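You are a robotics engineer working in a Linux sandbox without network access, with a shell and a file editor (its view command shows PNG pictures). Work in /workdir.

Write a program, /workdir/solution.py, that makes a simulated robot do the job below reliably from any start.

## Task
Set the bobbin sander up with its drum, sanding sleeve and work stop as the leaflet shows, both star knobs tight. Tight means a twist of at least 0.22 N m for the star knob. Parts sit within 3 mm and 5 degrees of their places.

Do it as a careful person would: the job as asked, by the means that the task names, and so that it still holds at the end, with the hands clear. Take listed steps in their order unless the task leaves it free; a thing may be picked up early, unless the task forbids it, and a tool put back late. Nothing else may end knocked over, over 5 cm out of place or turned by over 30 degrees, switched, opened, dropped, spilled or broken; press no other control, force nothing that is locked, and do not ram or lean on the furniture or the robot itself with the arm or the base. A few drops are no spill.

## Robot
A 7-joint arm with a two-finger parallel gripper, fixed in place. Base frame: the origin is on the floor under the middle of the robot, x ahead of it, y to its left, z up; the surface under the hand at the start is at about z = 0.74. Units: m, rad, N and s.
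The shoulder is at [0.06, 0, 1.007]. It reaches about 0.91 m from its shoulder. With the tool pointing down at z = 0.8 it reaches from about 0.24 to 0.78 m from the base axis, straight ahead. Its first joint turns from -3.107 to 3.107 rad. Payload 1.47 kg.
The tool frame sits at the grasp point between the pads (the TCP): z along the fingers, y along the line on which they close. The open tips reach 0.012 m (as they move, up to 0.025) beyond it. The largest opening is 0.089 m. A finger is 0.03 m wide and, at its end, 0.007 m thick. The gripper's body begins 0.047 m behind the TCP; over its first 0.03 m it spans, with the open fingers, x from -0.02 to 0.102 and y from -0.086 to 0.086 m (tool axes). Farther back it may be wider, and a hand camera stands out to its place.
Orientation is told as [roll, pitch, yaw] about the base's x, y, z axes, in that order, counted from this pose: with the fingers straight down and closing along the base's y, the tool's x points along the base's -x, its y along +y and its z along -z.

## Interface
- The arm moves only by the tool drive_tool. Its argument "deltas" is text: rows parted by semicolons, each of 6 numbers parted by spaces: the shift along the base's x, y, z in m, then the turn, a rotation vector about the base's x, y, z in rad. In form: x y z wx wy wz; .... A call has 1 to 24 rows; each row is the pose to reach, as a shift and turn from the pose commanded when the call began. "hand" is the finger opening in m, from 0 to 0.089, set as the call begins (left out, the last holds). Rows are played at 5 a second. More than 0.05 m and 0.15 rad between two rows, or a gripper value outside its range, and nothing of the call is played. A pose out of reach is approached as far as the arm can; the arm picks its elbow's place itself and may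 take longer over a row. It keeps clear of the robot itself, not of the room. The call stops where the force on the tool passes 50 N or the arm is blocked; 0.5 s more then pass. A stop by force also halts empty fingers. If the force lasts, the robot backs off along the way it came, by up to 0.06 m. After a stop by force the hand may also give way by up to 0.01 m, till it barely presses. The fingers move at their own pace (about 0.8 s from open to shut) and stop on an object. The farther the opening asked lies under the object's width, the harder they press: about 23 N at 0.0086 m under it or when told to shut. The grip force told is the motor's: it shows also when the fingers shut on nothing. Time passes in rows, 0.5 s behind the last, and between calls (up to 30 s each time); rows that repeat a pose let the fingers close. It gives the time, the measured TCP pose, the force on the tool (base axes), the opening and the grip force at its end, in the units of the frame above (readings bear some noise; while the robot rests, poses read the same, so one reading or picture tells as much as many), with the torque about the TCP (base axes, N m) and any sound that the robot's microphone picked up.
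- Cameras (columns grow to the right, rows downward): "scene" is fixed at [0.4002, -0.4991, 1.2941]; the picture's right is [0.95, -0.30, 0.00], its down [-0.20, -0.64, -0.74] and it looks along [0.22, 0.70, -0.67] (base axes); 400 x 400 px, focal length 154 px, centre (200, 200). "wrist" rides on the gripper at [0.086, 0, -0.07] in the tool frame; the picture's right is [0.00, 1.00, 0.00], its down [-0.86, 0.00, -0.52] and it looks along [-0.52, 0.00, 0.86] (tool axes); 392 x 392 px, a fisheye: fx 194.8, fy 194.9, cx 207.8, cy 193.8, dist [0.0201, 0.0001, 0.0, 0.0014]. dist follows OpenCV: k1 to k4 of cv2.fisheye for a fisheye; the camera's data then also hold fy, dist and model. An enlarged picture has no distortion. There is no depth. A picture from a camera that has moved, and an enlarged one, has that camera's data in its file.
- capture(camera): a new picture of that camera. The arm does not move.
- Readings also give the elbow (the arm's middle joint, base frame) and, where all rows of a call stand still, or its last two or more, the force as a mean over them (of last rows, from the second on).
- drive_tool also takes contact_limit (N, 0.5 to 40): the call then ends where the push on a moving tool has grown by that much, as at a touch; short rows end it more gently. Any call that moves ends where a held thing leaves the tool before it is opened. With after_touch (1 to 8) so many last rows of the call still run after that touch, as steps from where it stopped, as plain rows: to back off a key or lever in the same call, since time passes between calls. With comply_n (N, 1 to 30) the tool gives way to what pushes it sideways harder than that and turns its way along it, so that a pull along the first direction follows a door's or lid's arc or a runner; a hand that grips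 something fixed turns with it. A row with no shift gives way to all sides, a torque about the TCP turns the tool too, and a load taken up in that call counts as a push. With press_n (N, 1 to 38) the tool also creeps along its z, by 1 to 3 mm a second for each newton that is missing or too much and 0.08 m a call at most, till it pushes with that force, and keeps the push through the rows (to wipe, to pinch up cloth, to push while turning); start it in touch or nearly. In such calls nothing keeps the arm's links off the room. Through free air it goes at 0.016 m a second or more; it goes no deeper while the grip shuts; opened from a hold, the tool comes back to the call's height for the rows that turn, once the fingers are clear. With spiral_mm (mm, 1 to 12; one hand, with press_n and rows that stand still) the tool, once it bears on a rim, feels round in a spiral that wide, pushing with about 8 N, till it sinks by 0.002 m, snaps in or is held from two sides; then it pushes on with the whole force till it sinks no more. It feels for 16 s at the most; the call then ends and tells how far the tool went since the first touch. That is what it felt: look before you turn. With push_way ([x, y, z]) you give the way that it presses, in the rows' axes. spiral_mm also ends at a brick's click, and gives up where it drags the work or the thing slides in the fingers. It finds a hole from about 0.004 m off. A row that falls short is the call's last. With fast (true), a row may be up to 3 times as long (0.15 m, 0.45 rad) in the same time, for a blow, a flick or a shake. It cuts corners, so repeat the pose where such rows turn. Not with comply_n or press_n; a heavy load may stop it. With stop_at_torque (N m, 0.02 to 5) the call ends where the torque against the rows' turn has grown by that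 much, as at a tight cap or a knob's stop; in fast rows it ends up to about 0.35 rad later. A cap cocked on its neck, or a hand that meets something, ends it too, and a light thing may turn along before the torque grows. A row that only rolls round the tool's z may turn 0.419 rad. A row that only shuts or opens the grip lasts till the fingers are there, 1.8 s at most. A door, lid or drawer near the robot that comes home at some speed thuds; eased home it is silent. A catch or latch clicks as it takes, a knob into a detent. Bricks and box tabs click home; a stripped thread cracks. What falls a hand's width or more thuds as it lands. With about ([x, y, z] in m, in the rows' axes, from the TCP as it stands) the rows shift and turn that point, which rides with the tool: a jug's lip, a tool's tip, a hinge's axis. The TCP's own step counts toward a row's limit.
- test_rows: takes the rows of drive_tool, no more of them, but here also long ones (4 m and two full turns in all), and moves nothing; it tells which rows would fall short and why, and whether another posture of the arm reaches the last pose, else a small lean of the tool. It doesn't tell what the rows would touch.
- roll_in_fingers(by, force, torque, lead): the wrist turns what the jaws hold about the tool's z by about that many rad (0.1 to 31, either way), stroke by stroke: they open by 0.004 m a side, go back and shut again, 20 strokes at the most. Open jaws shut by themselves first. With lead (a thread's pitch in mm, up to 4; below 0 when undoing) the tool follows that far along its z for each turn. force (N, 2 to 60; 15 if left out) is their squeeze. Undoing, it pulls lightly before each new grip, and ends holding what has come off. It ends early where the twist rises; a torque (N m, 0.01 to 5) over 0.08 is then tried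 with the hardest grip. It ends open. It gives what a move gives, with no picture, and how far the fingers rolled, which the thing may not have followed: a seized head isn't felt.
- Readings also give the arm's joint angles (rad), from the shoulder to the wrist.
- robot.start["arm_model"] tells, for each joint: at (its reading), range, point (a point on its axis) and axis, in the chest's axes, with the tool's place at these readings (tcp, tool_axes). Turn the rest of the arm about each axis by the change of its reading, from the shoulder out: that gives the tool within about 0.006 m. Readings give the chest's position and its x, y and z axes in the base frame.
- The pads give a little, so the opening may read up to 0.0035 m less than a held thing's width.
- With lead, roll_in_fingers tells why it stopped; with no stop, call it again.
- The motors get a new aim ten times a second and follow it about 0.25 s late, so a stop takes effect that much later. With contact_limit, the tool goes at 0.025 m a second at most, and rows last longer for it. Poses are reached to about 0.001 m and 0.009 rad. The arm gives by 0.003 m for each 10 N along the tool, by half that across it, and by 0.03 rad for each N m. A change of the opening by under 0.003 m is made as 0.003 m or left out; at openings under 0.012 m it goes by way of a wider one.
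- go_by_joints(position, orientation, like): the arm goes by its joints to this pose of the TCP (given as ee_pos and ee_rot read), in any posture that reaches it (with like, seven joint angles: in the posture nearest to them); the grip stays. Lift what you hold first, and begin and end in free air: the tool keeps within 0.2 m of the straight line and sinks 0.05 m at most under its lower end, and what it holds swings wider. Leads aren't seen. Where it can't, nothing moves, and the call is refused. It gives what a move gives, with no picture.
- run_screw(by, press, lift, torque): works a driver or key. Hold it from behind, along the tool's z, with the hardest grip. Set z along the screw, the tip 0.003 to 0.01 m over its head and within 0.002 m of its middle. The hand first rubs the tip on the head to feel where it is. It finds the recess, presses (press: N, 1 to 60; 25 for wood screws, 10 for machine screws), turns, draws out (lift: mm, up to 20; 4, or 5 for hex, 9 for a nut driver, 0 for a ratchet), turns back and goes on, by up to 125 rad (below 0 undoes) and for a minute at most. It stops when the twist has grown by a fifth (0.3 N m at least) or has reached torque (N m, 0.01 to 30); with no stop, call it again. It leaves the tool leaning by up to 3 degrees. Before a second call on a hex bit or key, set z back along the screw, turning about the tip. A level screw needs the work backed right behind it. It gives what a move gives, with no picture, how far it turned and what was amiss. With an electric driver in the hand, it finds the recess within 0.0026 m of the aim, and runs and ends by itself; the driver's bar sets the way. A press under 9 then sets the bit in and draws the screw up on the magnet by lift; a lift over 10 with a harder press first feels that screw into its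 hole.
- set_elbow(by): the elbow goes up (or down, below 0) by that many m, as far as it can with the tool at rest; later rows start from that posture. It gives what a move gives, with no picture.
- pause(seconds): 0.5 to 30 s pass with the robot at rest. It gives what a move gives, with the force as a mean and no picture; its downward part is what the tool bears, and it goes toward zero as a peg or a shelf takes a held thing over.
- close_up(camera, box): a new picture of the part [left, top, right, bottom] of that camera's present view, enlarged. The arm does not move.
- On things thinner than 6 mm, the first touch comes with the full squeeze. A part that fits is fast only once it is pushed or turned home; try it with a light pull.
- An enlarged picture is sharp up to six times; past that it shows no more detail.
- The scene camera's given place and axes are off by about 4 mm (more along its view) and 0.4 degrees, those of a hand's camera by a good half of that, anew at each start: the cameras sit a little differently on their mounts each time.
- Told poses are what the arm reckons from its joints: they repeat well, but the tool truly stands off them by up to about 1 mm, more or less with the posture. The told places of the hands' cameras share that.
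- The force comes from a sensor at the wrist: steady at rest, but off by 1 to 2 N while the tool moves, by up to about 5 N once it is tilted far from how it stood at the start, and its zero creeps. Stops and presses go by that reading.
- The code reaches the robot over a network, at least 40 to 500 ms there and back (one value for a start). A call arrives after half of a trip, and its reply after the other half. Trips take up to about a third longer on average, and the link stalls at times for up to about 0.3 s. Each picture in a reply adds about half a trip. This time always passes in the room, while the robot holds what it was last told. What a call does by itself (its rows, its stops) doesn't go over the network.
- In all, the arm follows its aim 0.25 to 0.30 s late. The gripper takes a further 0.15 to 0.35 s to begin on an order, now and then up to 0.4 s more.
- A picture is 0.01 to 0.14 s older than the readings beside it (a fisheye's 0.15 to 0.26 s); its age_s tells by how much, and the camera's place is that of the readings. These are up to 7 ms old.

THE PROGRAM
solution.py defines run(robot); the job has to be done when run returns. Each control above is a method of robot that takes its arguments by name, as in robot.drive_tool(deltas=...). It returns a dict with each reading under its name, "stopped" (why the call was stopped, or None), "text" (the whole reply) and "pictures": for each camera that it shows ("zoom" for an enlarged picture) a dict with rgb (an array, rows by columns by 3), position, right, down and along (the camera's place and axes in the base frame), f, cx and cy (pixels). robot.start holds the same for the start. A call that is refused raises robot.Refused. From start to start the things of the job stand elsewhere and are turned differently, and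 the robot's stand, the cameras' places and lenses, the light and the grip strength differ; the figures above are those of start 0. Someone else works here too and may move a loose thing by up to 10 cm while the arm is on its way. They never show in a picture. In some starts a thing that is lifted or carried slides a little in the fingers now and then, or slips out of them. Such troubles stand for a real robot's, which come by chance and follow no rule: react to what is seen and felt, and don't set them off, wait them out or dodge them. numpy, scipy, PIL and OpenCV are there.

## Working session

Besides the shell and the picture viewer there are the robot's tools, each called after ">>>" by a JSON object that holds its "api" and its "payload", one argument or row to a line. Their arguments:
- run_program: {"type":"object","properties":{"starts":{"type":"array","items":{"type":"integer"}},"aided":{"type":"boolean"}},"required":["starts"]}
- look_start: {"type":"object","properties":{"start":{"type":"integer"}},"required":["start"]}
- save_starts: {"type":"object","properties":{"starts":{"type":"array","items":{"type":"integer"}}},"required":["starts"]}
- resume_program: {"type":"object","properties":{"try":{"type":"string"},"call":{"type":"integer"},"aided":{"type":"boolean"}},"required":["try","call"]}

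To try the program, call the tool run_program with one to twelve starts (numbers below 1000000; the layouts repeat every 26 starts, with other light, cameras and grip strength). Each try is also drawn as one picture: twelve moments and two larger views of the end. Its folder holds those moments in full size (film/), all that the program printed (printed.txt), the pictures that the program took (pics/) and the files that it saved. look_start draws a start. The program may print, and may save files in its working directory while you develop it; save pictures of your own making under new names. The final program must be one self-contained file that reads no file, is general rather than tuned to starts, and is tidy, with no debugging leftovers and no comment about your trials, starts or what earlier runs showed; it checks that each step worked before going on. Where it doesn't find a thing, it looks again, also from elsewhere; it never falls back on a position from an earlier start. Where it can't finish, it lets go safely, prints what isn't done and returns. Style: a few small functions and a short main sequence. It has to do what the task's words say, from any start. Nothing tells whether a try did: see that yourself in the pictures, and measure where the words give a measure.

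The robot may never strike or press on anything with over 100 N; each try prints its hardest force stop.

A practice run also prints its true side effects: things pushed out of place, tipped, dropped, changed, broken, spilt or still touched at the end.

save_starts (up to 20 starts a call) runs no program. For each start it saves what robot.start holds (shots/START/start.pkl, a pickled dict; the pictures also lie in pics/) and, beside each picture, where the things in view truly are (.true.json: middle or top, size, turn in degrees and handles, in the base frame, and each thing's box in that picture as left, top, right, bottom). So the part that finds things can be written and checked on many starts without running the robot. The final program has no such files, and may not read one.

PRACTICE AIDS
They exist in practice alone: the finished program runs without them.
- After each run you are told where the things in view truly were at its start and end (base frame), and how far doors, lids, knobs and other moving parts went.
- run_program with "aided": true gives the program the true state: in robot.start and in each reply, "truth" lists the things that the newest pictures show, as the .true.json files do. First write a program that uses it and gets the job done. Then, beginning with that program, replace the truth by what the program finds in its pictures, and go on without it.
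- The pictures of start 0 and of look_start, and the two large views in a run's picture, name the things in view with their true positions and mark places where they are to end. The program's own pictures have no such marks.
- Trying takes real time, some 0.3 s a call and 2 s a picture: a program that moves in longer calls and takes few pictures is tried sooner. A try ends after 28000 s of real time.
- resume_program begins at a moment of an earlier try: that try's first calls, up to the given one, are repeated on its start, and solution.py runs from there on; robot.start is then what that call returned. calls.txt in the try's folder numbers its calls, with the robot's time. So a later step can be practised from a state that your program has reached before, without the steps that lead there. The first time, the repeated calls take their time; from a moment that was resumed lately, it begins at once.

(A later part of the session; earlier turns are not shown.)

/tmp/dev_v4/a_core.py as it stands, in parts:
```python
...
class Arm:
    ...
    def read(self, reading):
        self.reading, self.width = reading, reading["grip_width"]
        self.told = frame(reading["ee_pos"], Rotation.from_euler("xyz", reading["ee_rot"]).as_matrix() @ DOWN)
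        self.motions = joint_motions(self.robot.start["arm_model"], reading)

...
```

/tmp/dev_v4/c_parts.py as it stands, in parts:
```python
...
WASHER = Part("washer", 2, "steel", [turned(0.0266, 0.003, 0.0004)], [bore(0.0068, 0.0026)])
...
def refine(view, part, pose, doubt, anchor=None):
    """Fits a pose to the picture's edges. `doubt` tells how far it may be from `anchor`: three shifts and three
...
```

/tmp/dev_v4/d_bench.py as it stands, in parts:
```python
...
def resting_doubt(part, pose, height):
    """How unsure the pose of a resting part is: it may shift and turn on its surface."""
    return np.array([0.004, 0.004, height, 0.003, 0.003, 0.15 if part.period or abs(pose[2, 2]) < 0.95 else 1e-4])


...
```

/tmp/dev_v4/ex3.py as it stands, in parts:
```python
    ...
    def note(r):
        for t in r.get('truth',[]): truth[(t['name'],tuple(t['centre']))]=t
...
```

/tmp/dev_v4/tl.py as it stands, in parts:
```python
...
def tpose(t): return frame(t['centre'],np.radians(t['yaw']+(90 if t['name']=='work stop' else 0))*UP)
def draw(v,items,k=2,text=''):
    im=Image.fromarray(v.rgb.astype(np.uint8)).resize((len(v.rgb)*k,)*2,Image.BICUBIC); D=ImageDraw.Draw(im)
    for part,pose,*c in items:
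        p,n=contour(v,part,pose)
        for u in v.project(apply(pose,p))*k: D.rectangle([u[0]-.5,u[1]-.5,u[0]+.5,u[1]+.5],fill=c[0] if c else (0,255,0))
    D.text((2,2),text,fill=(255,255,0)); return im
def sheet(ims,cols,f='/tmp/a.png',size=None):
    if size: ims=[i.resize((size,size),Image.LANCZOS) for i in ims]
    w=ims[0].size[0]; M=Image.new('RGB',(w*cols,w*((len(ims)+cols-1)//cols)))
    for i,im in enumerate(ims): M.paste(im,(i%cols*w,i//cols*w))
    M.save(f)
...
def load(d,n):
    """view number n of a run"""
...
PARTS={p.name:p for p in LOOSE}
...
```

```bash
cd /workdir; cat > /tmp/v1.py <<'E'
exec(open('/workdir/dev/tl.py').read())
cases=[('061_start49',72),('062_start3',311),('062_start49',70),('065_start56',99),('065_start56',124),('065_start56',150)]
ims=[]
for d,n in cases:
    z=load(d,n); q=pickle.load(open(f'/workdir/runs/{d}/note{n:03d}.pkl','rb')) if os.path.exists(f'/workdir/runs/{d}/note{n:03d}.pkl') else None
    if q is None:
        print(glob.glob(f'/workdir/runs/{d}/note*{n}*')); q=pickle.load(open(glob.glob(f'/workdir/runs/{d}/note*{n}*')[0],'rb'))
    print(d,n,q['tag'],q['quality'],q['pose'][:3,3]*1000,np.array(q['true']['centre'])*1000)
    ims.append(draw(z,[(WASHER,tpose(q['true']),(0,255,0))],k=1,text=f'{d} {n}'))
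sheet(ims,3,size=500)
E
python3 /tmp/v1.py; cat dev/a_core.py | sed -n 1,355p
```

```text
['/workdir/runs/061_start49/note272_check.pkl', '/workdir/runs/061_start49/note872_check.pkl', '/workdir/runs/061_start49/note720_close.pkl', '/workdir/runs/061_start49/note726_between.pkl', '/workdir/runs/061_start49/note072_close.pkl']
061_start49 72 check 0.44304969906806946 [602.46  59.86 794.67] [ 748. -139.  767.]
['/workdir/runs/062_start3/note311_close.pkl']
062_start3 311 close 0.7879101634025574 [422.92 125.64 755.15] [422. 125. 743.]
['/workdir/runs/062_start49/note700_between.pkl', '/workdir/runs/062_start49/note370_between.pkl', '/workdir/runs/062_start49/note070_close.pkl', '/workdir/runs/062_start49/note170_lowered.pkl', '/workdir/runs/062_start49/note708_held.pkl']
062_start49 70 between 0.7350146174430847 [ 518.37 -196.08  753.51] [ 519. -195.  753.]
['/workdir/runs/065_start56/note099_close.pkl', '/workdir/runs/065_start56/note199_check.pkl']
065_start56 99 close 0.7185434103012085 [411.82 182.95 767.23] [410. 184. 743.]
['/workdir/runs/065_start56/note124_close.pkl']
065_start56 124 close 0.7289869785308838 [411.75 183.03 767.13] [410. 184. 743.]
['/workdir/runs/065_start56/note150_close.pkl']
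065_start56 150 close 0.2736935019493103 [409.24 184.99 743.  ] [410. 184. 743.]
"""Sets up the bobbin sander in the leaflet's order, guided by the wrist camera and the force sensor.

The arm finds the sander and calibrates itself on the plate's corner screws. Each part is then found by its colour
and outline, gripped, measured in the fingers, lowered over its post by feel and checked on its seat; the knobs are
screwed down to a set twist. After a mishap the step starts again from a fresh look.
"""
from collections import namedtuple
from contextlib import suppress
from functools import lru_cache
from itertools import product

import cv2
import numpy as np
from scipy.optimize import least_squares
from scipy.spatial.transform import Rotation

TABLE_Z = 0.74
SHOULDER = np.array([0.06, 0.0, 1.007])
DOWN = np.diag([-1.0, 1.0, -1.0])
UP = np.array([0.0, 0.0, 1.0])
OPEN = 0.089


class Trouble(Exception):
    """A step did not work out."""


# A picture that shows too little can also make the arithmetic on it fail.
MISHAPS = (Trouble, ValueError, IndexError, cv2.error)


# ---------------------------------------------------------------- geometry

def frame(position=(0, 0, 0), turn=(0, 0, 0)):
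    """A pose as a 4 x 4 matrix, from a position and a rotation vector or matrix."""
    pose = np.eye(4)
    pose[:3, :3] = turn if np.ndim(turn) == 2 else Rotation.from_rotvec(turn).as_matrix()
    pose[:3, 3] = position
    return pose


def apply(pose, points):
    return np.asarray(points, float) @ pose[:3, :3].T + pose[:3, 3]


def apply_all(poses, points):
    return np.einsum("kij,nj->kni", poses[:, :3, :3], points) + poses[:, None, :3, 3]


def inverse(pose):
    return np.linalg.inv(pose)


def shifted(pose, shift):
    return frame(shift) @ pose


def raised(pose, height):
    return shifted(pose, height * UP)


def nudged(pose, change):
    """A pose shifted and turned about its own origin by six numbers in the room's axes."""
    return frame(pose[:3, 3] + change[:3], Rotation.from_rotvec(change[3:]).as_matrix() @ pose[:3, :3])


def turn_between(start, goal):
    return Rotation.from_matrix(goal[:3, :3] @ start[:3, :3].T).as_rotvec()


def distance(one, other):
    return np.linalg.norm(one[:3, 3] - other[:3, 3])


def wrap(angle):
    return (angle + np.pi) % (2 * np.pi) - np.pi


def bearing(point):
    return np.arctan2(point[1] - SHOULDER[1], point[0] - SHOULDER[0])


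def radius_of(points):
    """How far points lie from the upright axis through the shoulder."""
    return np.linalg.norm((points - SHOULDER)[..., :2], axis=-1)


def hand_pose(position, facing, lean=0.0, roll=0.0):
    """The tool pointing down with its camera on the side `facing`; the fingers lean to that side."""
    return frame(position, Rotation.from_euler("xyz", [roll, lean, facing + np.pi]).as_matrix() @ DOWN)


def arm_terms(pose):
    """A hand's pose as the arm has it: radius, bearing, height, facing counted from the bearing, lean and roll."""
    roll, lean, yaw = Rotation.from_matrix(pose[:3, :3] @ DOWN).as_euler("xyz")
    angle = bearing(pose[:3, 3])
    return np.array([radius_of(pose[:3, 3]), angle, pose[2, 3], wrap(yaw + np.pi - angle), lean, roll])


def arm_pose(radius, angle, height, facing=0.0, lean=0.0, roll=0.0):
    position = (SHOULDER[0] + radius * np.cos(angle), SHOULDER[1] + radius * np.sin(angle), height)
    return hand_pose(position, angle + facing, lean, roll)


def circle(radius, z=0.0, count=48):
    angles = np.linspace(0, 2 * np.pi, count, endpoint=False)
    return np.c_[radius * np.cos(angles), radius * np.sin(angles), np.full(count, z)]


def grid(*axes):
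    return np.stack(np.meshgrid(*axes, indexing="ij"), -1).reshape(-1, len(axes))


# ---------------------------------------------------------------- the hand's shape, in tool axes

def tip_reach(width):
    """How far the pads reach beyond the TCP; they swing forward on their links as they close."""
    return np.sqrt(0.055 ** 2 - (width / 2 - 0.009) ** 2) - 0.03


def hand_boxes(width):
    """The fingers and the gripper's body as boxes, each given by two corners."""
    tip, half = tip_reach(width), width / 2
    finger = np.array([[[-0.016, half, tip - 0.041], [0.016, half + 0.007, tip]],
                       [[-0.009, half + 0.006, tip - 0.05], [0.009, half + 0.014, tip - 0.007]],
                       [[-0.014, half - 0.001, tip - 0.056], [0.014, half + 0.018, tip - 0.038]],
                       [[-0.014, 0.6 * half + 0.002, -0.06], [0.014, half + 0.018, tip - 0.056]],
                       [[-0.007, half, -0.085], [0.007, 0.06 + 0.3 * width, tip - 0.055]]])
    body = [[[-0.025, -0.053, -0.08], [0.025, 0.053, -0.047]], [[-0.036, -0.053, -0.15], [0.036, 0.053, -0.08]]]
    return np.concatenate([finger, np.sort(finger * (1, -1, 1), axis=1), body])


@lru_cache(maxsize=64)
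def hand_points(*widths):
    """Points on the hand at these openings, on its camera and on the wrist behind it."""
    extras = [[[-0.053, -0.03, -0.12], [-0.03, 0.03, -0.082]], [[0.075, -0.018, -0.092], [0.108, 0.018, -0.057]],
              [[0.03, -0.012, -0.12], [0.08, 0.012, -0.085]], [[-0.042, -0.042, -0.26], [0.042, 0.042, -0.15]]]
    boxes = np.unique(np.concatenate([hand_boxes(width) for width in widths] + [extras]), axis=0)
    points = []
    for low, high in boxes:
        spacing = 0.008 if high[2] > -0.1 else 0.02
        block = grid(*(np.linspace(a, b, int((b - a) / spacing) + 2) for a, b in zip(low, high)))
        points.append(block[np.any((block == low) | (block == high), axis=1)])
    return np.concatenate(points)


def joint_motions(model, reading):
    """For each joint, how a small turn of it shifts and turns all that lies beyond it, in the room's axes."""
    link, motions = frame(reading["chest position"]), []
    for point, axis, at, angle in zip(model["point"], model["axis"], model["at"], reading["joint angles"]):
        way = link[:3, :3] @ axis
        motions.append(np.r_[np.cross(apply(link, point), way), way])
        link = link @ frame(point, np.multiply(axis, angle - at)) @ inverse(frame(point))
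    return np.array(motions)


def corrected(told, motions, zeros):
    """The true pose for one that the arm reckons from joints whose zeros are off."""
    return frame(*np.split(zeros @ motions, 2)) @ told


def wrist_of(pose, flipped=False):
    """Where the wrist joint lies: behind the flange and off the tool's axis, toward the shoulder unless flipped."""
    flange = apply(pose, (0, 0, -0.247))
    aside = np.cross(pose[:3, 2], np.cross(SHOULDER - flange, pose[:3, 2]))
    return flange + (-0.076 if flipped else 0.076) * aside / np.linalg.norm(aside)


def arm_points(pose, points):
    """Where these points of the hand lie in the room, along with the underside of the wrist."""
    wrist = wrist_of(pose)
    return np.r_[apply(pose, points), wrist + circle(0.05, -0.035, 16), wrist + circle(0.025, -0.055, 8)]


def reach_margin(pose, flipped=False):
    """By how much the wrist stays short of the arm's full stretch."""
    return 0.6488 - np.linalg.norm(wrist_of(pose, flipped) - SHOULDER)


def body_margin(pose):
    """By how much the wrist stays clear of the robot's own body."""
    return radius_of(wrist_of(pose)) - 0.155


def swing_margin(pose):
    """By how much the tool's axis stays off the posture in which four joints line up and a loaded arm swings."""
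    return radius_of(apply(pose, (0, 0, -0.785))) - 0.1


def within_reach(pose):
    """The pose, drawn toward the shoulder if it is out of reach, and away from it if it is too near."""
    outward = (pose[:3, 3] - SHOULDER) * (1, 1, 0)
    while reach_margin(pose) < 0.004:
        pose = shifted(pose, -0.003 * outward)
    while body_margin(pose) < 0:
        pose = shifted(pose, 0.01 * outward)
    return pose


# ---------------------------------------------------------------- pictures

def lookup(image, pixels):
    """The values of an image at pixel positions of any shape; 0 outside it."""
    count = pixels.size // 2
    flat = np.zeros(((count // 4096 + 1) * 4096, 2), np.float32)
    flat[:count] = pixels.reshape(-1, 2) - 0.5
    values = cv2.remap(image, flat.reshape(-1, 4096, 2), None, cv2.INTER_LINEAR)
    return values.reshape(len(flat), -1)[:count].reshape(pixels.shape[:-1] + image.shape[2:])


class View:
    """A picture of the wrist camera, with the camera's and the hand's poses."""

    def __init__(self, picture, arm):
        self.rgb = picture["rgb"].astype(np.float32)
        axes = np.array([picture["right"], picture["down"], picture["along"]]).T
        self.told = frame(picture["position"], Rotation.from_matrix(axes).as_matrix())
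        self.told_hand, self.motions, self.width = arm.told, arm.motions, arm.width
        self.correct(arm.errors)
        self.focal = np.array([picture["f"], picture.get("fy", picture["f"])])
        self.centre = np.array([picture["cx"], picture["cy"]])
        self.dist = picture["dist"] if picture.get("model") == "fisheye" else None

    def correct(self, errors):
        """Allows for the errors of the joints' seven zeros and of the camera's mount."""
        self.hand = corrected(self.told_hand, self.motions, errors[:7])
        self.pose = corrected(self.told, self.motions, errors[:7]) @ frame(errors[7:10], errors[10:13])

    @property
    def eye(self):
        return self.pose[:3, 3]

    def project(self, points):
        local = (np.asarray(points, float) - self.eye) @ self.pose[:3, :3]
        if self.dist is None:
            return local[..., :2] / np.maximum(local[..., 2:], 1e-4) * self.focal + self.centre
        across = np.hypot(local[..., 0], local[..., 1]) + 1e-12
        angle = np.arctan2(across, local[..., 2])
        bent = angle * np.polyval([*self.dist[::-1], 1], angle ** 2)
        return local[..., :2] * (bent / across)[..., None] * self.focal + self.centre

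    def sample(self, image, points):
        return lookup(image, self.project(points))

    def shows(self, points):
        """Which points lie in the picture and clear of the hand's outline."""
        pixels = self.project(points)
        clear = np.all((pixels > 3) & (pixels < len(self.rgb) - 3), axis=-1)
        if self.dist is not None:
            clear &= np.linalg.norm(pixels - self.centre, axis=-1) < 1.05 * self.focal[0]
        eye = apply(inverse(self.hand), self.eye)
        rays = apply(inverse(self.hand), points) - eye + 1e-12
        for low, high in hand_boxes(self.width):
            near, far = (low - 0.001 - eye) / rays, (high + 0.001 - eye) / rays
            clear &= np.maximum(np.minimum(near, far).max(-1), 0) > np.maximum(near, far).min(-1)
        return clear


# ---------------------------------------------------------------- the arm

class Arm:
    """The robot's controls in terms of poses, with the newest readings. While it holds a part, `load` is that part
    and `hold` the hand's pose in the part's frame; `falls` tells which parts slipped out, and where."""

    def __init__(self, robot):
        self.robot = robot
        self.errors = np.zeros(13)
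        self.load = self.hold = self.wide = None
        self.asked, self.falls = OPEN, []
        self.read(robot.start)

    def read(self, reading):
        self.reading, self.width = reading, reading["grip_width"]
        self.told = frame(reading["ee_pos"], Rotation.from_euler("xyz", reading["ee_rot"]).as_matrix() @ DOWN)
        self.motions = joint_motions(self.robot.start["arm_model"], reading)

    @property
    def pose(self):
        return corrected(self.told, self.motions, self.errors[:7])

    @property
    def position(self):
        return self.pose[:3, 3]

    def ask(self, control, **arguments):
        try:
            return getattr(self.robot, control)(**arguments)
        except self.robot.Refused as refusal:
            raise Trouble(f"the robot refused a call: {refusal}")

    def call(self, control, **arguments):
        """Runs a control that gives readings; tells why it was stopped, or None."""
        self.read(self.ask(control, **arguments))
        stopped = self.reading["stopped"]
        if self.load and (self.width < self.asked + 0.0012 or "left the tool" in (stopped or "")):
            part, self.load = self.load, None
            self.falls.append((part, (self.pose @ inverse(self.hold))[:3, 3]))
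            raise Trouble(f"the {part.name} slipped out of the fingers")
        return stopped

    def drive(self, rows, **options):
        text = "; ".join(" ".join(f"{value:.5f}" for value in row) for row in rows)
        return self.call("drive_tool", deltas=text, **options)

    def follow(self, poses, step=0.035, **options):
        """Goes through these poses in straight lines; tells why it stopped short, or None."""
        path, last = [], self.pose
        for pose in poses:
            way = np.r_[pose[:3, 3] - last[:3, 3], turn_between(last, pose)]
            count = int(max(np.linalg.norm(way[:3]) / step, np.linalg.norm(way[3:]) / 0.13)) + 1
            path += [nudged(last, way * (row + 1) / count) for row in range(count)]
            last = pose
        while path:
            here = self.pose
            rows = [np.r_[pose[:3, 3] - here[:3, 3], turn_between(here, pose)] for pose in path[:20]]
            stopped = self.drive(rows, **options)
            if stopped or distance(self.pose, path[len(rows) - 1]) > 0.01:
                return stopped or "it fell short"
            path = path[20:]

    def move(self, goal, **options):
        return self.follow([goal], **options)

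    def go_home(self, angle):
        """Goes by the joints to a high pose at this bearing, in the arm's plain posture."""
        pose = arm_pose(0.42, angle, 1.1, lean=0.35)
        self.call("go_by_joints", position=pose[:3, 3].tolist(), like=[angle, -0.5, 0, 2.2, 0, 1.1, 0],
                  orientation=Rotation.from_matrix(pose[:3, :3] @ DOWN).as_euler("xyz").tolist())

    def set_fingers(self, width):
        self.load, self.asked = None, width
        self.drive([np.zeros(6)] * 6, hand=width)

    def rest(self):
        """Waits until the arm has come to rest."""
        for _ in range(6):
            before = self.pose
            self.call("pause", seconds=0.5)
            if distance(before, self.pose) < 0.00025 and np.linalg.norm(turn_between(before, self.pose)) < 0.0025:
                break

    def look(self):
        self.rest()
        self.wide = View(self.ask("capture", camera="wrist")["pictures"]["wrist"], self)
        return self.wide

    def zoom(self, points):
        """An enlarged picture of what the last look showed around these points."""
        pixels = self.wide.project(points)
        middle, half = (pixels.min(0) + pixels.max(0)) / 2, np.maximum(np.ptp(pixels, axis=0) / 2 + 4, 50)
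        box = np.clip(np.r_[middle - half, middle + half], 0, len(self.wide.rgb))
        picture = self.ask("close_up", camera="wrist", box=[int(round(edge)) for edge in box])
        return View(picture["pictures"]["zoom"], self)
```

View /tmp/a.png

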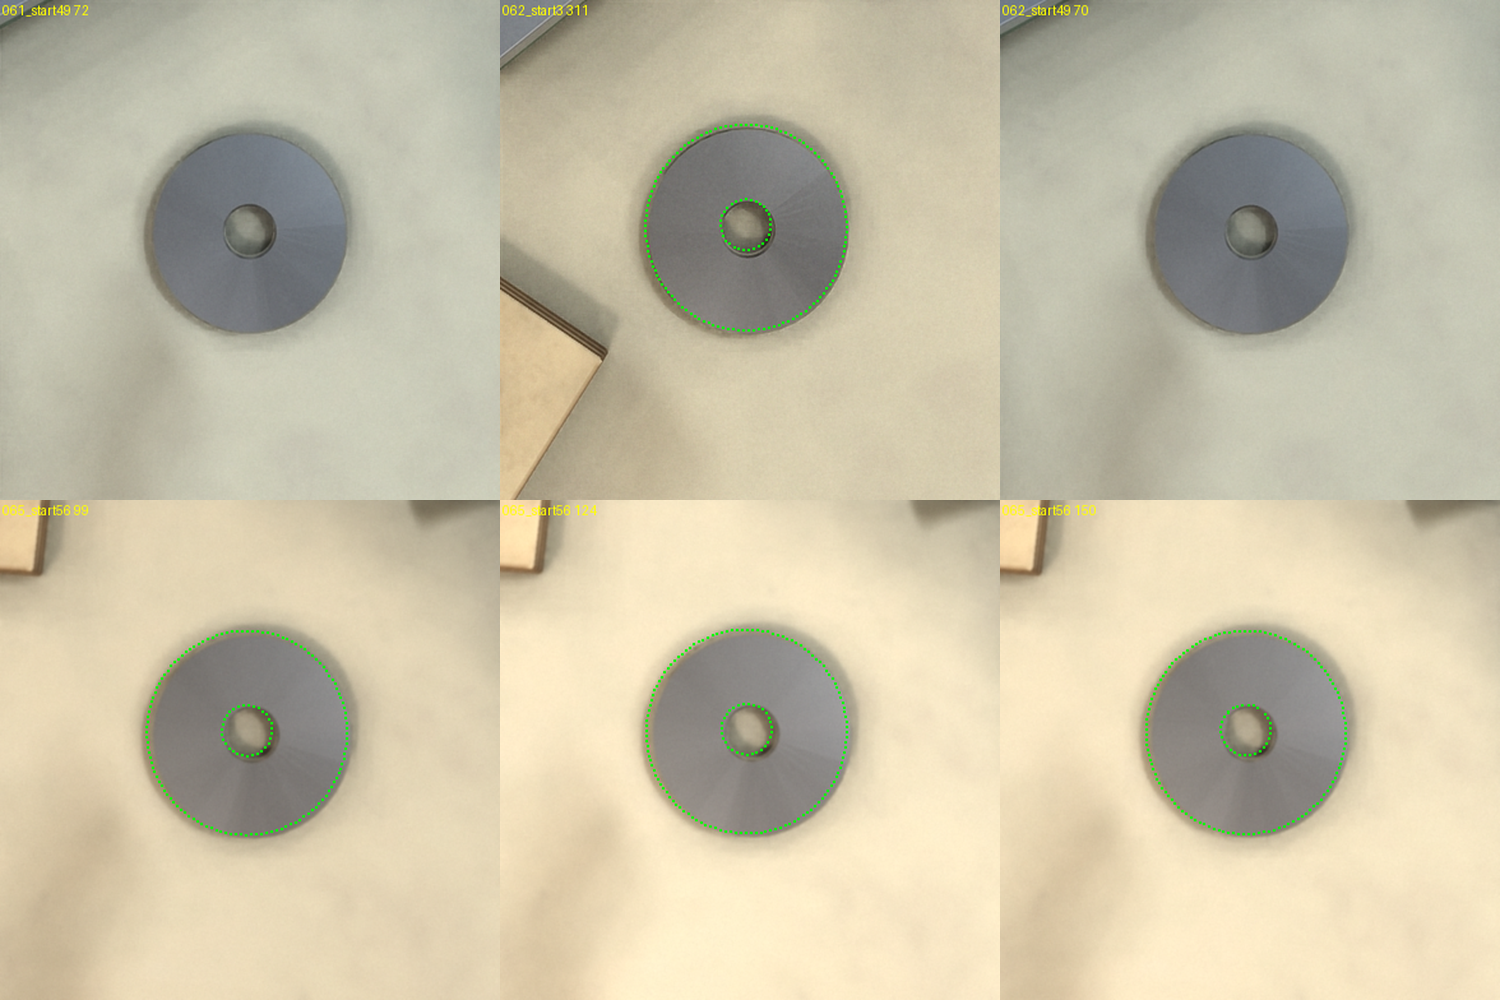

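```bash
cd /workdir; sed -n 1,60p dev/b_sander.py; cat > /tmp/v2.py <<'E'
exec(open('/workdir/dev/tl.py').read())
import copy
cases=[('061_start49',72),('062_start3',311),('062_start49',70),('065_start56',99),('065_start56',124),('065_start56',150)]
def shadowless(view,gain):
    v=copy.copy(view); rgb=cv2.GaussianBlur(view.rgb,(0,0),1.0); m=rgb.mean(2,keepdims=True)+10
    v.rgb=(128+128*gain*(rgb+10-m)/m).astype(np.float32); return v
ims=[]
for d,n in cases:
    z=load(d,n); q=pickle.load(open(f'/workdir/runs/{d}/note{n:03d}_close.pkl','rb')); t=tpose(q['true'])
    out=[]
    for gain in (0,1,2,3):
        v=shadowless(z,gain) if gain else z
        p,qq=refine(v,WASHER,t,resting_doubt(WASHER,t,0.002)); out.append((np.round((p-t)[:3,3]*1000,1).tolist(),round(qq,2)))
    print(d,n,out)
    v.rgb=np.clip(v.rgb,0,255); ims.append(draw(v,[(WASHER,p,(0,255,0))],k=1,text=f'{d} {n}'))
sheet(ims,3,size=500)
E
python3 /tmp/v2.py
```

```text
# ---------------------------------------------------------------- colours

def table_colour(view):
    """The usual colour of the table top in this view: the most common one within the arm's reach."""
    radius, angle = grid(np.arange(0.3, 0.75, 0.015), np.arange(-0.7, 1.4, 0.03)).T
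    spots = np.c_[SHOULDER[0] + radius * np.cos(angle), radius * np.sin(angle), np.full(len(angle), TABLE_Z)]
    colours = view.sample(view.rgb, spots)
    colours = colours[colours.min(1) > 70]
    tint = np.log(colours[:, ::2] / colours[:, 1:2])
    votes = [np.sum(np.abs(tint - one).max(1) < 0.025) for one in tint[::8]]
    return np.median(colours[np.abs(tint - tint[::8][np.argmax(votes)]).max(1) < 0.035], axis=0)


def ramp(value, off, on):
    return np.clip((value - off) / (on - off), 0, 1)


def colour_map(view, table, colour):
    """How much each pixel looks like this colour, from 0 to 1, judged against the table's colour."""
    logs = np.log(cv2.GaussianBlur(view.rgb, (0, 0), 0.6) / table + 0.03).astype(np.float32)
    light, red, blue = np.exp(logs[..., 1]), logs[..., 0] - logs[..., 1], logs[..., 2] - logs[..., 1]
    if colour == "green":
        return ramp(red, -0.18, -0.3)
    if colour == "plate":
        return ramp(blue - red, 0.1, 0.18) * ramp(light, 0.25, 0.35) * ramp(red, -0.3, -0.2)
    if colour == "red":
        return ramp(red, 0.4, 0.6) * ramp(blue, -0.14, -0.06)
    if colour == "brown":
        return ramp(red - blue, 0.14, 0.26) * ramp(light, 0.66, 0.52) * ramp(red, 0.7, 0.55)
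    if colour == "wood":
        glare = ramp(view.rgb[..., 0], 245, 254)
        return ramp(red - blue + 0.1 * glare, 0.14, 0.26) * ramp(light, 0.22, 0.36) * ramp(red, 0.36, 0.28)
    if colour == "black":
        return ramp(light - 0.8 * np.clip(blue, 0, 0.2), 0.56, 0.42) * ramp(np.abs(red + 0.03), 0.24, 0.16)
    if colour == "steel":
        return ramp(blue - red, -0.02, 0.05) * ramp(light, 0.2, 0.3) * ramp(red, -0.28, -0.18)
    if colour == "paper":
        return ramp(blue - red, 0.05, 0.11) * ramp(light, 0.7, 0.9)
    return ramp(np.abs(blue - red + 0.03), 0.14, 0.1) * ramp(light, 0.5, 0.65) * ramp(np.abs(red), 0.16, 0.1)


# ---------------------------------------------------------------- the sander
# Its frame lies on the spindle's axis in the top of the plate, x to the back and y toward the stud.

PLATE_HEIGHT = 0.026
PLATE_HALF = np.array([0.11, 0.145])
PLATE = grid(*(np.linspace(-half, half, 9) for half in PLATE_HALF), [0.0])
SCREWS = grid([-0.098, 0.098], [-0.133, 0.133], [0.0])
HOLE_SPACING = 0.076
SPINDLE_TIP = np.array([0.0, 0.0, 0.101])
STUD_TIP = np.array([-HOLE_SPACING / 2, 0.1, 0.037])
PIN_TIP = np.array([HOLE_SPACING / 2, 0.1, 0.016])


def spot_sander(view, table):
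    """The rough pose of the sander from its green well and grey plate; None if it is not in view."""
    green, plate = colour_map(view, table, "green"), colour_map(view, table, "plate")
    spots = grid(np.arange(-0.1, 0.9, 0.004), np.arange(-0.6, 0.8, 0.004), [TABLE_Z + PLATE_HEIGHT])
    well = np.r_[circle(0.02, count=8), circle(0.04, count=16)]
    score = (view.sample(green, spots[:, None] + well).mean(1)
061_start49 72 [([0.5, 1.0, 4.1], 0.47), ([-0.1, -0.5, -0.4], 0.06), ([-0.1, -0.1, -3.1], 0.43), ([-0.1, -0.0, -3.4], 0.76)]
062_start3 311 [([-0.7, 0.2, 1.7], 0.69), ([-1.1, -0.1, -0.3], 0.06), ([-1.2, 0.4, -3.3], 0.42), ([-1.2, 0.4, -3.6], 0.72)]
062_start49 70 [([0.1, 0.5, 3.9], 0.46), ([-0.6, -0.8, -0.3], 0.05), ([-0.5, -0.4, -3.0], 0.42), ([-0.5, -0.3, -3.4], 0.74)]
065_start56 99 [([-0.9, 0.7, 3.8], 0.28), ([-1.5, -1.2, -0.1], 0.04), ([-1.4, -0.8, -3.1], 0.38), ([-1.4, -0.8, -3.6], 0.69)]
065_start56 124 [([-0.8, 0.5, 4.0], 0.28), ([-1.5, -1.3, -0.1], 0.04), ([-1.4, -0.9, -3.3], 0.36), ([-1.5, -0.9, -3.7], 0.67)]
065_start56 150 [([-0.6, 0.6, 4.2], 0.26), ([-1.3, -1.0, -0.1], 0.04), ([-1.2, -0.6, -3.2], 0.37), ([-1.2, -0.6, -3.6], 0.67)]
```

View /tmp/a.png

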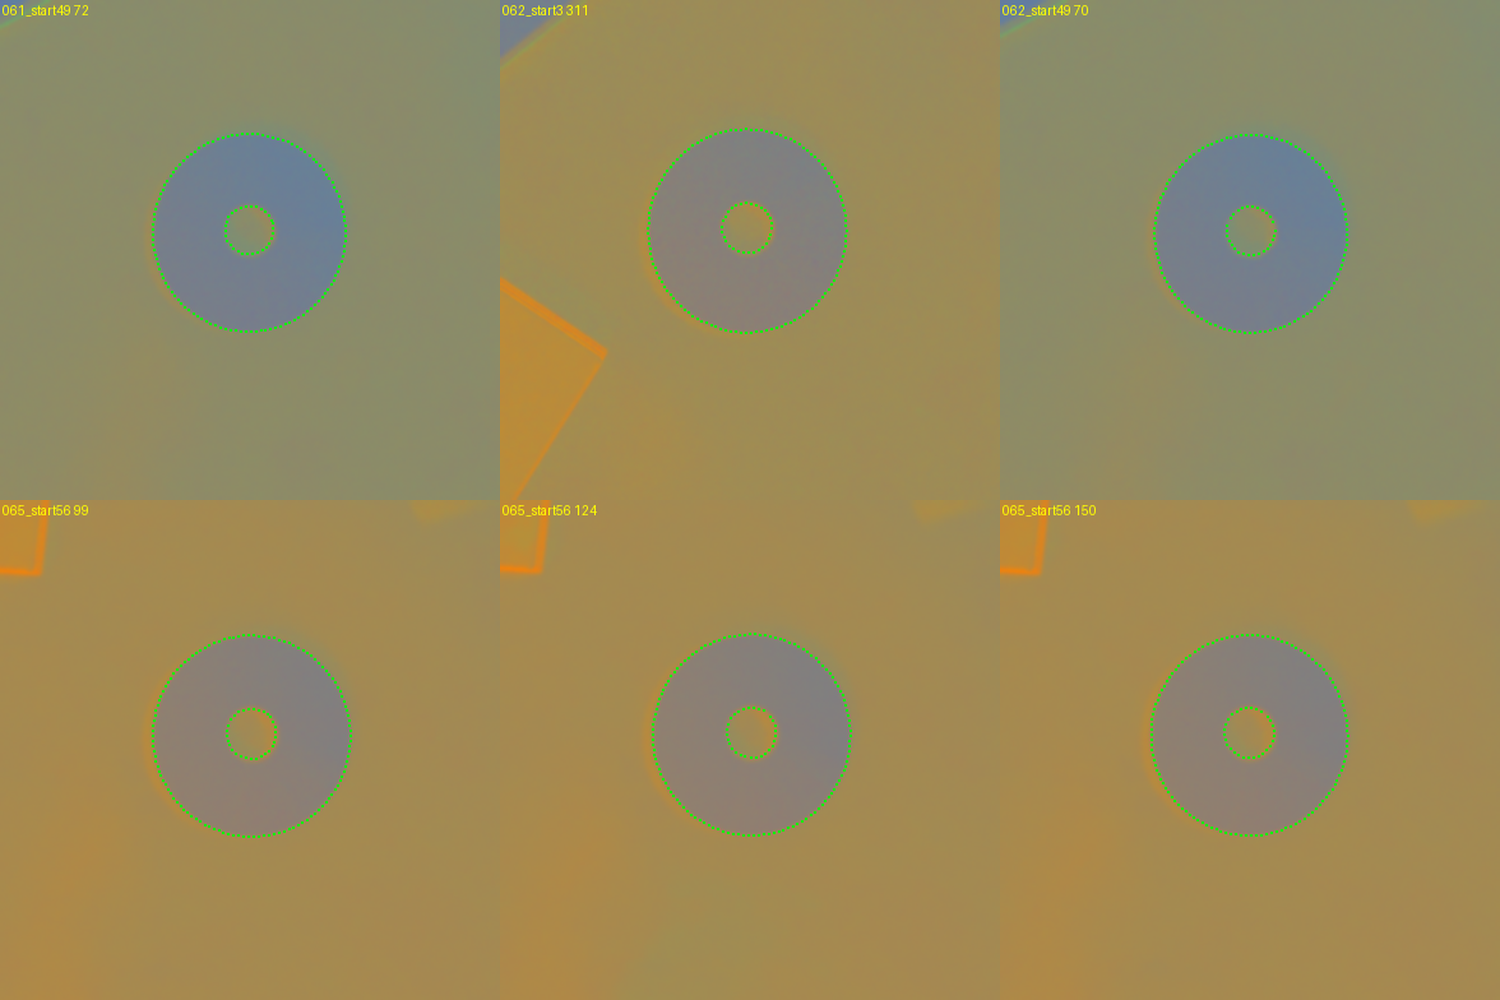

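```bash
cd /workdir; ls runs | grep -E '^06[45]' | head -20; sed -n 1,60p runs/065_start56/log.txt | cut -c1-220 | grep -v spot; cat runs/064_start56/printed.txt | head -8
```

```text
064_start56
064_start57
064_start58
064_start59
064_start60
064_start61
064_start62
064_start63
064_start64
064_start65
064_start66
064_start67
065_start56
  #1 go_by {} t=3.7 p=[0.4539, 0.1441, 1.0996] r=[0.004, 0.349, -2.792] F=[0.2, -0.4, 0.1] T=[0.05, 0.03, 0.02] w=0.0888 g=0.1 J=[0.4, -0.5, -0.0, 2.2, -0.0, 1.0, 0.0] 
  #2 pause {'seconds': 0.5} t=4.8 p=[0.4539, 0.1439, 1.0996] r=[0.002, 0.349, -2.794] F=[0.0, -0.4, 0.0] T=[0.06, 0.0, 0.02] w=0.0888 g=0.0 J=[0.4, -0.5, -0.0, 2.2, -0.0, 1.0, 0.0] mean force: [0.09, -0.41, 0.0]
  #3 capture
  #4 drive {'n': 8} t=8.0 p=[0.5555, -0.0363, 0.9558] r=[-0.004, 0.698, 3.074] F=[-0.7, -0.5, 0.3] T=[0.06, -0.03, 0.05] w=0.0888 g=0.0 J=[0.1, -0.2, -0.2, 2.6, -0.2, 0.0, 0.1] 
  #5 pause {'seconds': 0.5} t=9.1 p=[0.5557, -0.0356, 0.9562] r=[-0.002, 0.7, 3.077] F=[-0.3, -0.3, 0.3] T=[0.05, -0.01, 0.02] w=0.0888 g=0.0 J=[0.1, -0.2, -0.2, 2.6, -0.2, 0.0, 0.1] mean force: [-0.26, -0.28, 0.32]
  #6 pause {'seconds': 0.5} t=10.2 p=[0.5557, -0.0356, 0.9561] r=[-0.002, 0.7, 3.077] F=[-0.2, -0.3, 0.3] T=[0.04, 0.0, 0.02] w=0.0888 g=0.0 J=[0.1, -0.2, -0.2, 2.6, -0.2, 0.0, 0.1] mean force: [-0.26, -0.28, 0.29]
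  #7 capture
  #8 drive {'n': 10} t=13.2 p=[0.5556, -0.0365, 0.9564] r=[0.004, 0.002, -2.22] F=[-0.4, -0.3, 0.0] T=[0.03, -0.06, 0.0] w=0.0888 g=0.0 J=[0.4, 0.1, -0.5, 2.0, 0.1, 1.1, -1.0] 
  #9 pause {'seconds': 0.5} t=14.3 p=[0.5555, -0.0361, 0.9563] r=[0.004, 0.002, -2.222] F=[-0.3, -0.3, -0.1] T=[0.03, -0.05, 0.01] w=0.0888 g=0.0 J=[0.4, 0.1, -0.5, 2.0, 0.1, 1.1, -1.0] mean force: [-0.35, -0.25, -0.08]
  #10 pause {'seconds': 0.5} t=15.4 p=[0.5555, -0.0361, 0.9563] r=[0.004, 0.002, -2.222] F=[-0.3, -0.3, -0.1] T=[0.04, -0.05, 0.01] w=0.0888 g=0.1 J=[0.4, 0.1, -0.5, 2.0, 0.1, 1.1, -1.0] mean force: [-0.35, -0.27, -0.09]
  #11 capture
  #12 drive {'n': 8} t=17.9 p=[0.5554, -0.0361, 0.9561] r=[0.005, 0.002, -1.211] F=[-0.4, -0.2, 0.2] T=[0.02, -0.06, 0.01] w=0.0888 g=0.0 J=[0.3, 0.1, -0.4, 2.0, 0.1, 1.1, -2.0] 
  #13 pause {'seconds': 0.5} t=19.0 p=[0.5554, -0.0361, 0.956] r=[0.004, 0.002, -1.215] F=[-0.3, -0.2, 0.3] T=[0.02, -0.05, 0.01] w=0.0888 g=0.1 J=[0.3, 0.1, -0.4, 2.0, 0.1, 1.1, -2.0] mean force: [-0.34, -0.19, 0.24]
  #14 pause {'seconds': 0.5} t=20.1 p=[0.5554, -0.0361, 0.956] r=[0.004, 0.002, -1.215] F=[-0.3, -0.2, 0.3] T=[0.02, -0.05, 0.01] w=0.0888 g=0.0 J=[0.3, 0.1, -0.4, 2.0, 0.1, 1.1, -2.0] mean force: [-0.34, -0.18, 0.26]
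  #15 capture
  #16 drive {'n': 16} t=24.1 p=[0.5556, -0.0364, 0.956] r=[-0.003, 0.0, 3.072] F=[-0.3, -0.1, 0.3] T=[0.02, -0.05, 0.0] w=0.0888 g=0.1 J=[0.5, 0.1, -0.6, 2.0, 0.1, 1.1, -0.1] 
  #17 pause {'seconds': 0.5} t=25.2 p=[0.5556, -0.0363, 0.9561] r=[-0.003, 0.0, 3.075] F=[-0.2, -0.1, 0.2] T=[0.02, -0.04, 0.0] w=0.0888 g=0.1 J=[0.5, 0.1, -0.6, 2.0, 0.1, 1.1, -0.1] mean force: [-0.31, -0.14, 0.25]
  #18 pause {'seconds': 0.5} t=26.3 p=[0.5557, -0.0363, 0.9561] r=[-0.003, 0.0, 3.075] F=[-0.2, -0.1, 0.2] T=[0.02, -0.03, 0.0] w=0.0888 g=0.1 J=[0.5, 0.1, -0.6, 2.0, 0.1, 1.1, -0.1] mean force: [-0.3, -0.13, 0.25]
  #19 capture
  #20 drive {'n': 16} t=30.4 p=[0.5545, -0.0355, 0.9561] r=[-0.004, 0.0, 1.068] F=[-0.1, -0.3, 0.2] T=[0.04, -0.02, 0.0] w=0.0888 g=0.1 J=[0.6, 0.1, -0.7, 2.0, 0.1, 1.1, 1.9] 
  #21 pause {'seconds': 0.5} t=31.5 p=[0.5546, -0.0356, 0.9563] r=[-0.004, 0.0, 1.072] F=[-0.1, -0.3, 0.1] T=[0.05, -0.01, 0.0] w=0.0888 g=0.0 J=[0.6, 0.1, -0.7, 2.0, 0.1, 1.1, 1.9] mean force: [-0.13, -0.27, 0.12]
  #22 pause {'seconds': 0.5} t=32.6 p=[0.5545, -0.0356, 0.9563] r=[-0.004, 0.0, 1.072] F=[-0.1, -0.3, 0.2] T=[0.04, -0.01, 0.0] w=0.0888 g=0.0 J=[0.6, 0.1, -0.7, 2.0, 0.1, 1.1, 1.9] mean force: [-0.13, -0.27, 0.15]
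  #23 capture
  #24 drive {'n': 8} t=35.0 p=[0.5555, -0.0362, 0.9556] r=[0.0, -0.005, 2.066] F=[0.0, -0.6, 0.6] T=[0.09, 0.01, -0.01] w=0.0888 g=0.0 J=[0.5, 0.1, -0.6, 2.0, 0.1, 1.1, 0.9] 
  #25 pause {'seconds': 0.5} t=36.1 p=[0.5555, -0.0364, 0.9557] r=[0.0, -0.005, 2.063] F=[-0.1, -0.6, 0.6] T=[0.09, -0.01, 0.0] w=0.0888 g=0.1 J=[0.5, 0.1, -0.6, 2.0, 0.1, 1.1, 0.9] mean force: [-0.05, -0.61, 0.54]
  #26 pause {'seconds': 0.5} t=37.2 p=[0.5555, -0.0364, 0.9557] r=[0.0, -0.005, 2.063] F=[-0.1, -0.6, 0.5] T=[0.08, 0.0, 0.0] w=0.0888 g=0.1 J=[0.5, 0.1, -0.6, 2.0, 0.1, 1.1, 0.9] mean force: [-0.06, -0.6, 0.5]
  #27 capture
  #28 drive {'n': 8} t=39.9 p=[0.4404, -0.259, 1.0599] r=[0.004, 0.455, 2.545] F=[-0.1, -0.5, 0.0] T=[0.08, -0.01, 0.03] w=0.0888 g=0.1 J=[0.4, -0.6, -0.8, 2.3, -0.6, 0.9, 0.5] 
  #29 pause {'seconds': 0.5} t=41.0 p=[0.4405, -0.2588, 1.0598] r=[0.004, 0.455, 2.543] F=[-0.1, -0.5, 0.0] T=[0.08, 0.0, 0.04] w=0.0888 g=0.1 J=[0.4, -0.6, -0.8, 2.3, -0.6, 0.9, 0.5] mean force: [-0.06, -0.54, 0.03]
  #30 capture
  #31 drive {'n': 7} t=43.4 p=[0.5188, -0.0327, 1.0606] r=[0.005, 0.447, 3.073] F=[-0.3, -0.2, 0.1] T=[0.04, -0.02, 0.01] w=0.0888 g=0.2 J=[0.7, -0.5, -0.6, 2.3, -0.5, 0.8, 0.3] 
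  #32 pause {'seconds': 0.5} t=44.5 p=[0.5183, -0.0333, 1.0603] r=[0.005, 0.447, 3.072] F=[-0.2, -0.3, 0.3] T=[0.05, -0.01, 0.02] w=0.0888 g=0.0 J=[0.7, -0.5, -0.6, 2.3, -0.5, 0.8, 0.3] mean force: [-0.22, -0.31, 0.19]
  #33 pause {'seconds': 0.5} t=45.6 p=[0.5183, -0.0333, 1.0603] r=[0.005, 0.447, 3.072] F=[-0.2, -0.3, 0.2] T=[0.05, -0.01, 0.02] w=0.0888 g=0.1 J=[0.7, -0.5, -0.6, 2.3, -0.5, 0.8, 0.3] mean force: [-0.18, -0.31, 0.2]
  #34 capture
  #35 drive {'n': 7} t=47.8 p=[0.4764, 0.1961, 1.06] r=[-0.003, 0.45, -2.702] F=[-0.3, -0.1, 0.0] T=[0.03, -0.06, 0.0] w=0.0888 g=0.1 J=[1.0, -0.4, -0.5, 2.3, -0.3, 0.8, 0.2] 
  #36 pause {'seconds': 0.5} t=49.0 p=[0.4762, 0.1958, 1.0598] r=[-0.007, 0.45, -2.704] F=[-0.2, -0.2, 0.1] T=[0.03, -0.03, 0.0] w=0.0888 g=0.1 J=[1.0, -0.4, -0.5, 2.3, -0.3, 0.8, 0.2] mean force: [-0.27, -0.15, 0.09]
  #37 pause {'seconds': 0.5} t=50.1 p=[0.4762, 0.1958, 1.0598] r=[-0.007, 0.45, -2.704] F=[-0.3, -0.1, 0.1] T=[0.02, -0.03, 0.0] w=0.0888 g=0.0 J=[1.0, -0.4, -0.5, 2.3, -0.3, 0.8, 0.2] mean force: [-0.28, -0.13, 0.08]
  #38 capture
Trying again, as the washer is not seen in the fingers.
Setting down was cut short, as the washer slipped out of the fingers.
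Trying again, as the washer is not seen between the fingers.
Trying again, as the washer is not seen between the fingers.
Trying again, as the washer is not seen between the fingers.
Trying again, as the washer had to be drawn clear.
Trying again, as the washer is not seen between the fingers.
Trying again, as the washer is not seen between the fingers.
```

```bash
cd /workdir; grep -v -E '^\s+#|spot' runs/065_start56/log.txt | cut -c1-200 | head -30; ls runs/065_start56/note*held*; python3 - <<'E'
exec(open('/workdir/dev/tl.py').read())
import glob
ims=[]
for f in sorted(glob.glob('/workdir/runs/065_start56/note*held*'))[:3]:
    q=pickle.load(open(f,'rb')); n=int(re.findall(r'note(\d+)',f)[0]); z=load('065_start56',n); print(n,q['quality'],q['pose'][:3,3]*1000,q['true'] and q['true']['centre'])
    ims.append(draw(z,[(PARTS[q['part']],q['pose'])],k=1,text=str(n)))
fs=sorted(glob.glob('/workdir/runs/064_start56/pics/07[0-6]*.png')); print(fs)
ims+=[Image.open(f).convert('RGB') for f in fs[-4:]]
sheet(ims,4,size=400)
E
```

```text
S [ 0.5543 -0.0409  0.766 ] -0.08926013999039924 errors [-0.   0.3 -1.1 -0.2  0.4  1.3  0.3  1.4  2.2  0.1 -0.3 -3.9  1.5] board [0.581  0.2591]
STEP lower washer
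    hold washer 0.0 [0.5101 0.4895 0.7861 0.0341 0.7    0.    ] (0.068,) 0.345
    close washer @42 [0.5135 0.2397 0.765 ] q=0.71 tilt=[0. 0.] | true [0.514, 0.242, 0.765] tilt 0 yaw -114.0 err=[-0.5 -2.3  0. ]
    hold washer 0.0 [ 0.5097  0.486   0.7841  0.0376  0.6999 -0.0001] (0.068,) 0.345
    between washer @48 [0.5133 0.2399 0.765 ] q=0.92 tilt=[0. 0.] | true [0.514, 0.242, 0.765] tilt 0 yaw -114.0 err=[-0.7 -2.1  0. ]
TROUBLE the washer slipped out of the fingers
    NOTE drum washer [0.483, 0.183, 0.743] tilt 0
    NOTE drum washer [0.483, 0.183, 0.743] tilt 0
    check washer @64 [ 0.5541 -0.0417  0.7547] q=0.14 tilt=[0. 0.] off=[-0.2 -0.7  1.5] rot=[-0.  0. -0.] | true [0.483, 0.183, 0.743] tilt 0 yaw -113.0 err=[  71.1 -224.7   11.7]
    colour 0.1
    check washer @68 [ 0.5547 -0.0411  0.7521] q=0.17 tilt=[-0. -0.] off=[ 0.4  0.1 -1.3] rot=[ 0. -0.  0.] | true [0.483, 0.183, 0.743] tilt 0 yaw -113.0 err=[  71.7 -224.1    9.1]
    colour 0.1
    hold washer NONE
    close washer @72 [0.4822 0.1814 0.743 ] q=0.75 tilt=[ 0. -0.] | true [0.483, 0.183, 0.743] tilt 0 yaw -113.0 err=[-0.8 -1.6  0. ]
    hold washer 3.0 [ 0.4574  0.4035  0.7681  0.469   0.7001 -0.0002] (0.068,) 0.378
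    between washer @78 [0.4825 0.1825 0.743 ] q=0.06 tilt=[ 0. -0.] | true [0.41, 0.184, 0.743] tilt 0 yaw -118.0 err=[72.5 -1.5  0. ]
TROUBLE the washer is not seen between the fingers
    NOTE drum washer [0.41, 0.184, 0.743] tilt 0
    NOTE drum washer [0.41, 0.184, 0.743] tilt 0
    check washer @90 [ 0.554  -0.0416  0.7543] q=0.14 tilt=[0. 0.] off=[-0.2 -0.6  1.1] rot=[-0.  0.  0.] | true [0.41, 0.184, 0.743] tilt 0 yaw -118.0 err=[ 144.  -225.6   11.3]
    colour 0.1
    check washer @94 [ 0.5549 -0.0409  0.7522] q=0.17 tilt=[-0.  0.] off=[ 0.4  0.1 -1. ] rot=[-0. -0.  0.] | true [0.41, 0.184, 0.743] tilt 0 yaw -118.0 err=[ 144.9 -224.9    9.2]
    colour 0.1
    hold washer 3.0 [ 0.3912  0.5026  0.7679 -0.8516  0.7001  0.0001] (0.068,) 0.405
    close washer @99 [0.4118 0.1829 0.7672] q=0.72 tilt=[27.6  6.6] | true [0.41, 0.184, 0.743] tilt 0 yaw -118.0 err=[ 1.8 -1.1 24.2]
    hold washer 0.0 [ 0.4028  0.4742  0.7854 -0.1033  0.1883 -0.0876] (0.068,) 0.368
    between washer @105 [0.4049 0.1809 0.7556] q=0.03 tilt=[27.7  6.1] | true [0.41, 0.184, 0.743] tilt 0 yaw -118.0 err=[-5.1 -3.1 12.6]
TROUBLE the washer is not seen between the fingers
    NOTE drum washer [0.41, 0.184, 0.743] tilt 0
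runs/065_start56/note357_held.pkl
runs/065_start56/note361_held.pkl
runs/065_start56/note393_held.pkl
runs/065_start56/note397_held.pkl
runs/065_start56/note402_held.pkl
runs/065_start56/note407_held.pkl
357 0.7925340533256531 [554.04 -41.61 890.65] [0.555, -0.041, 0.89]
361 0.8055748343467712 [554.58 -40.14 878.14] [0.556, -0.039, 0.878]
393 1.0 [553.98 -42.12 891.87] [0.555, -0.041, 0.892]
['/workdir/runs/064_start56/pics/073_wrist.png', '/workdir/runs/064_start56/pics/074_zoom.png']
```

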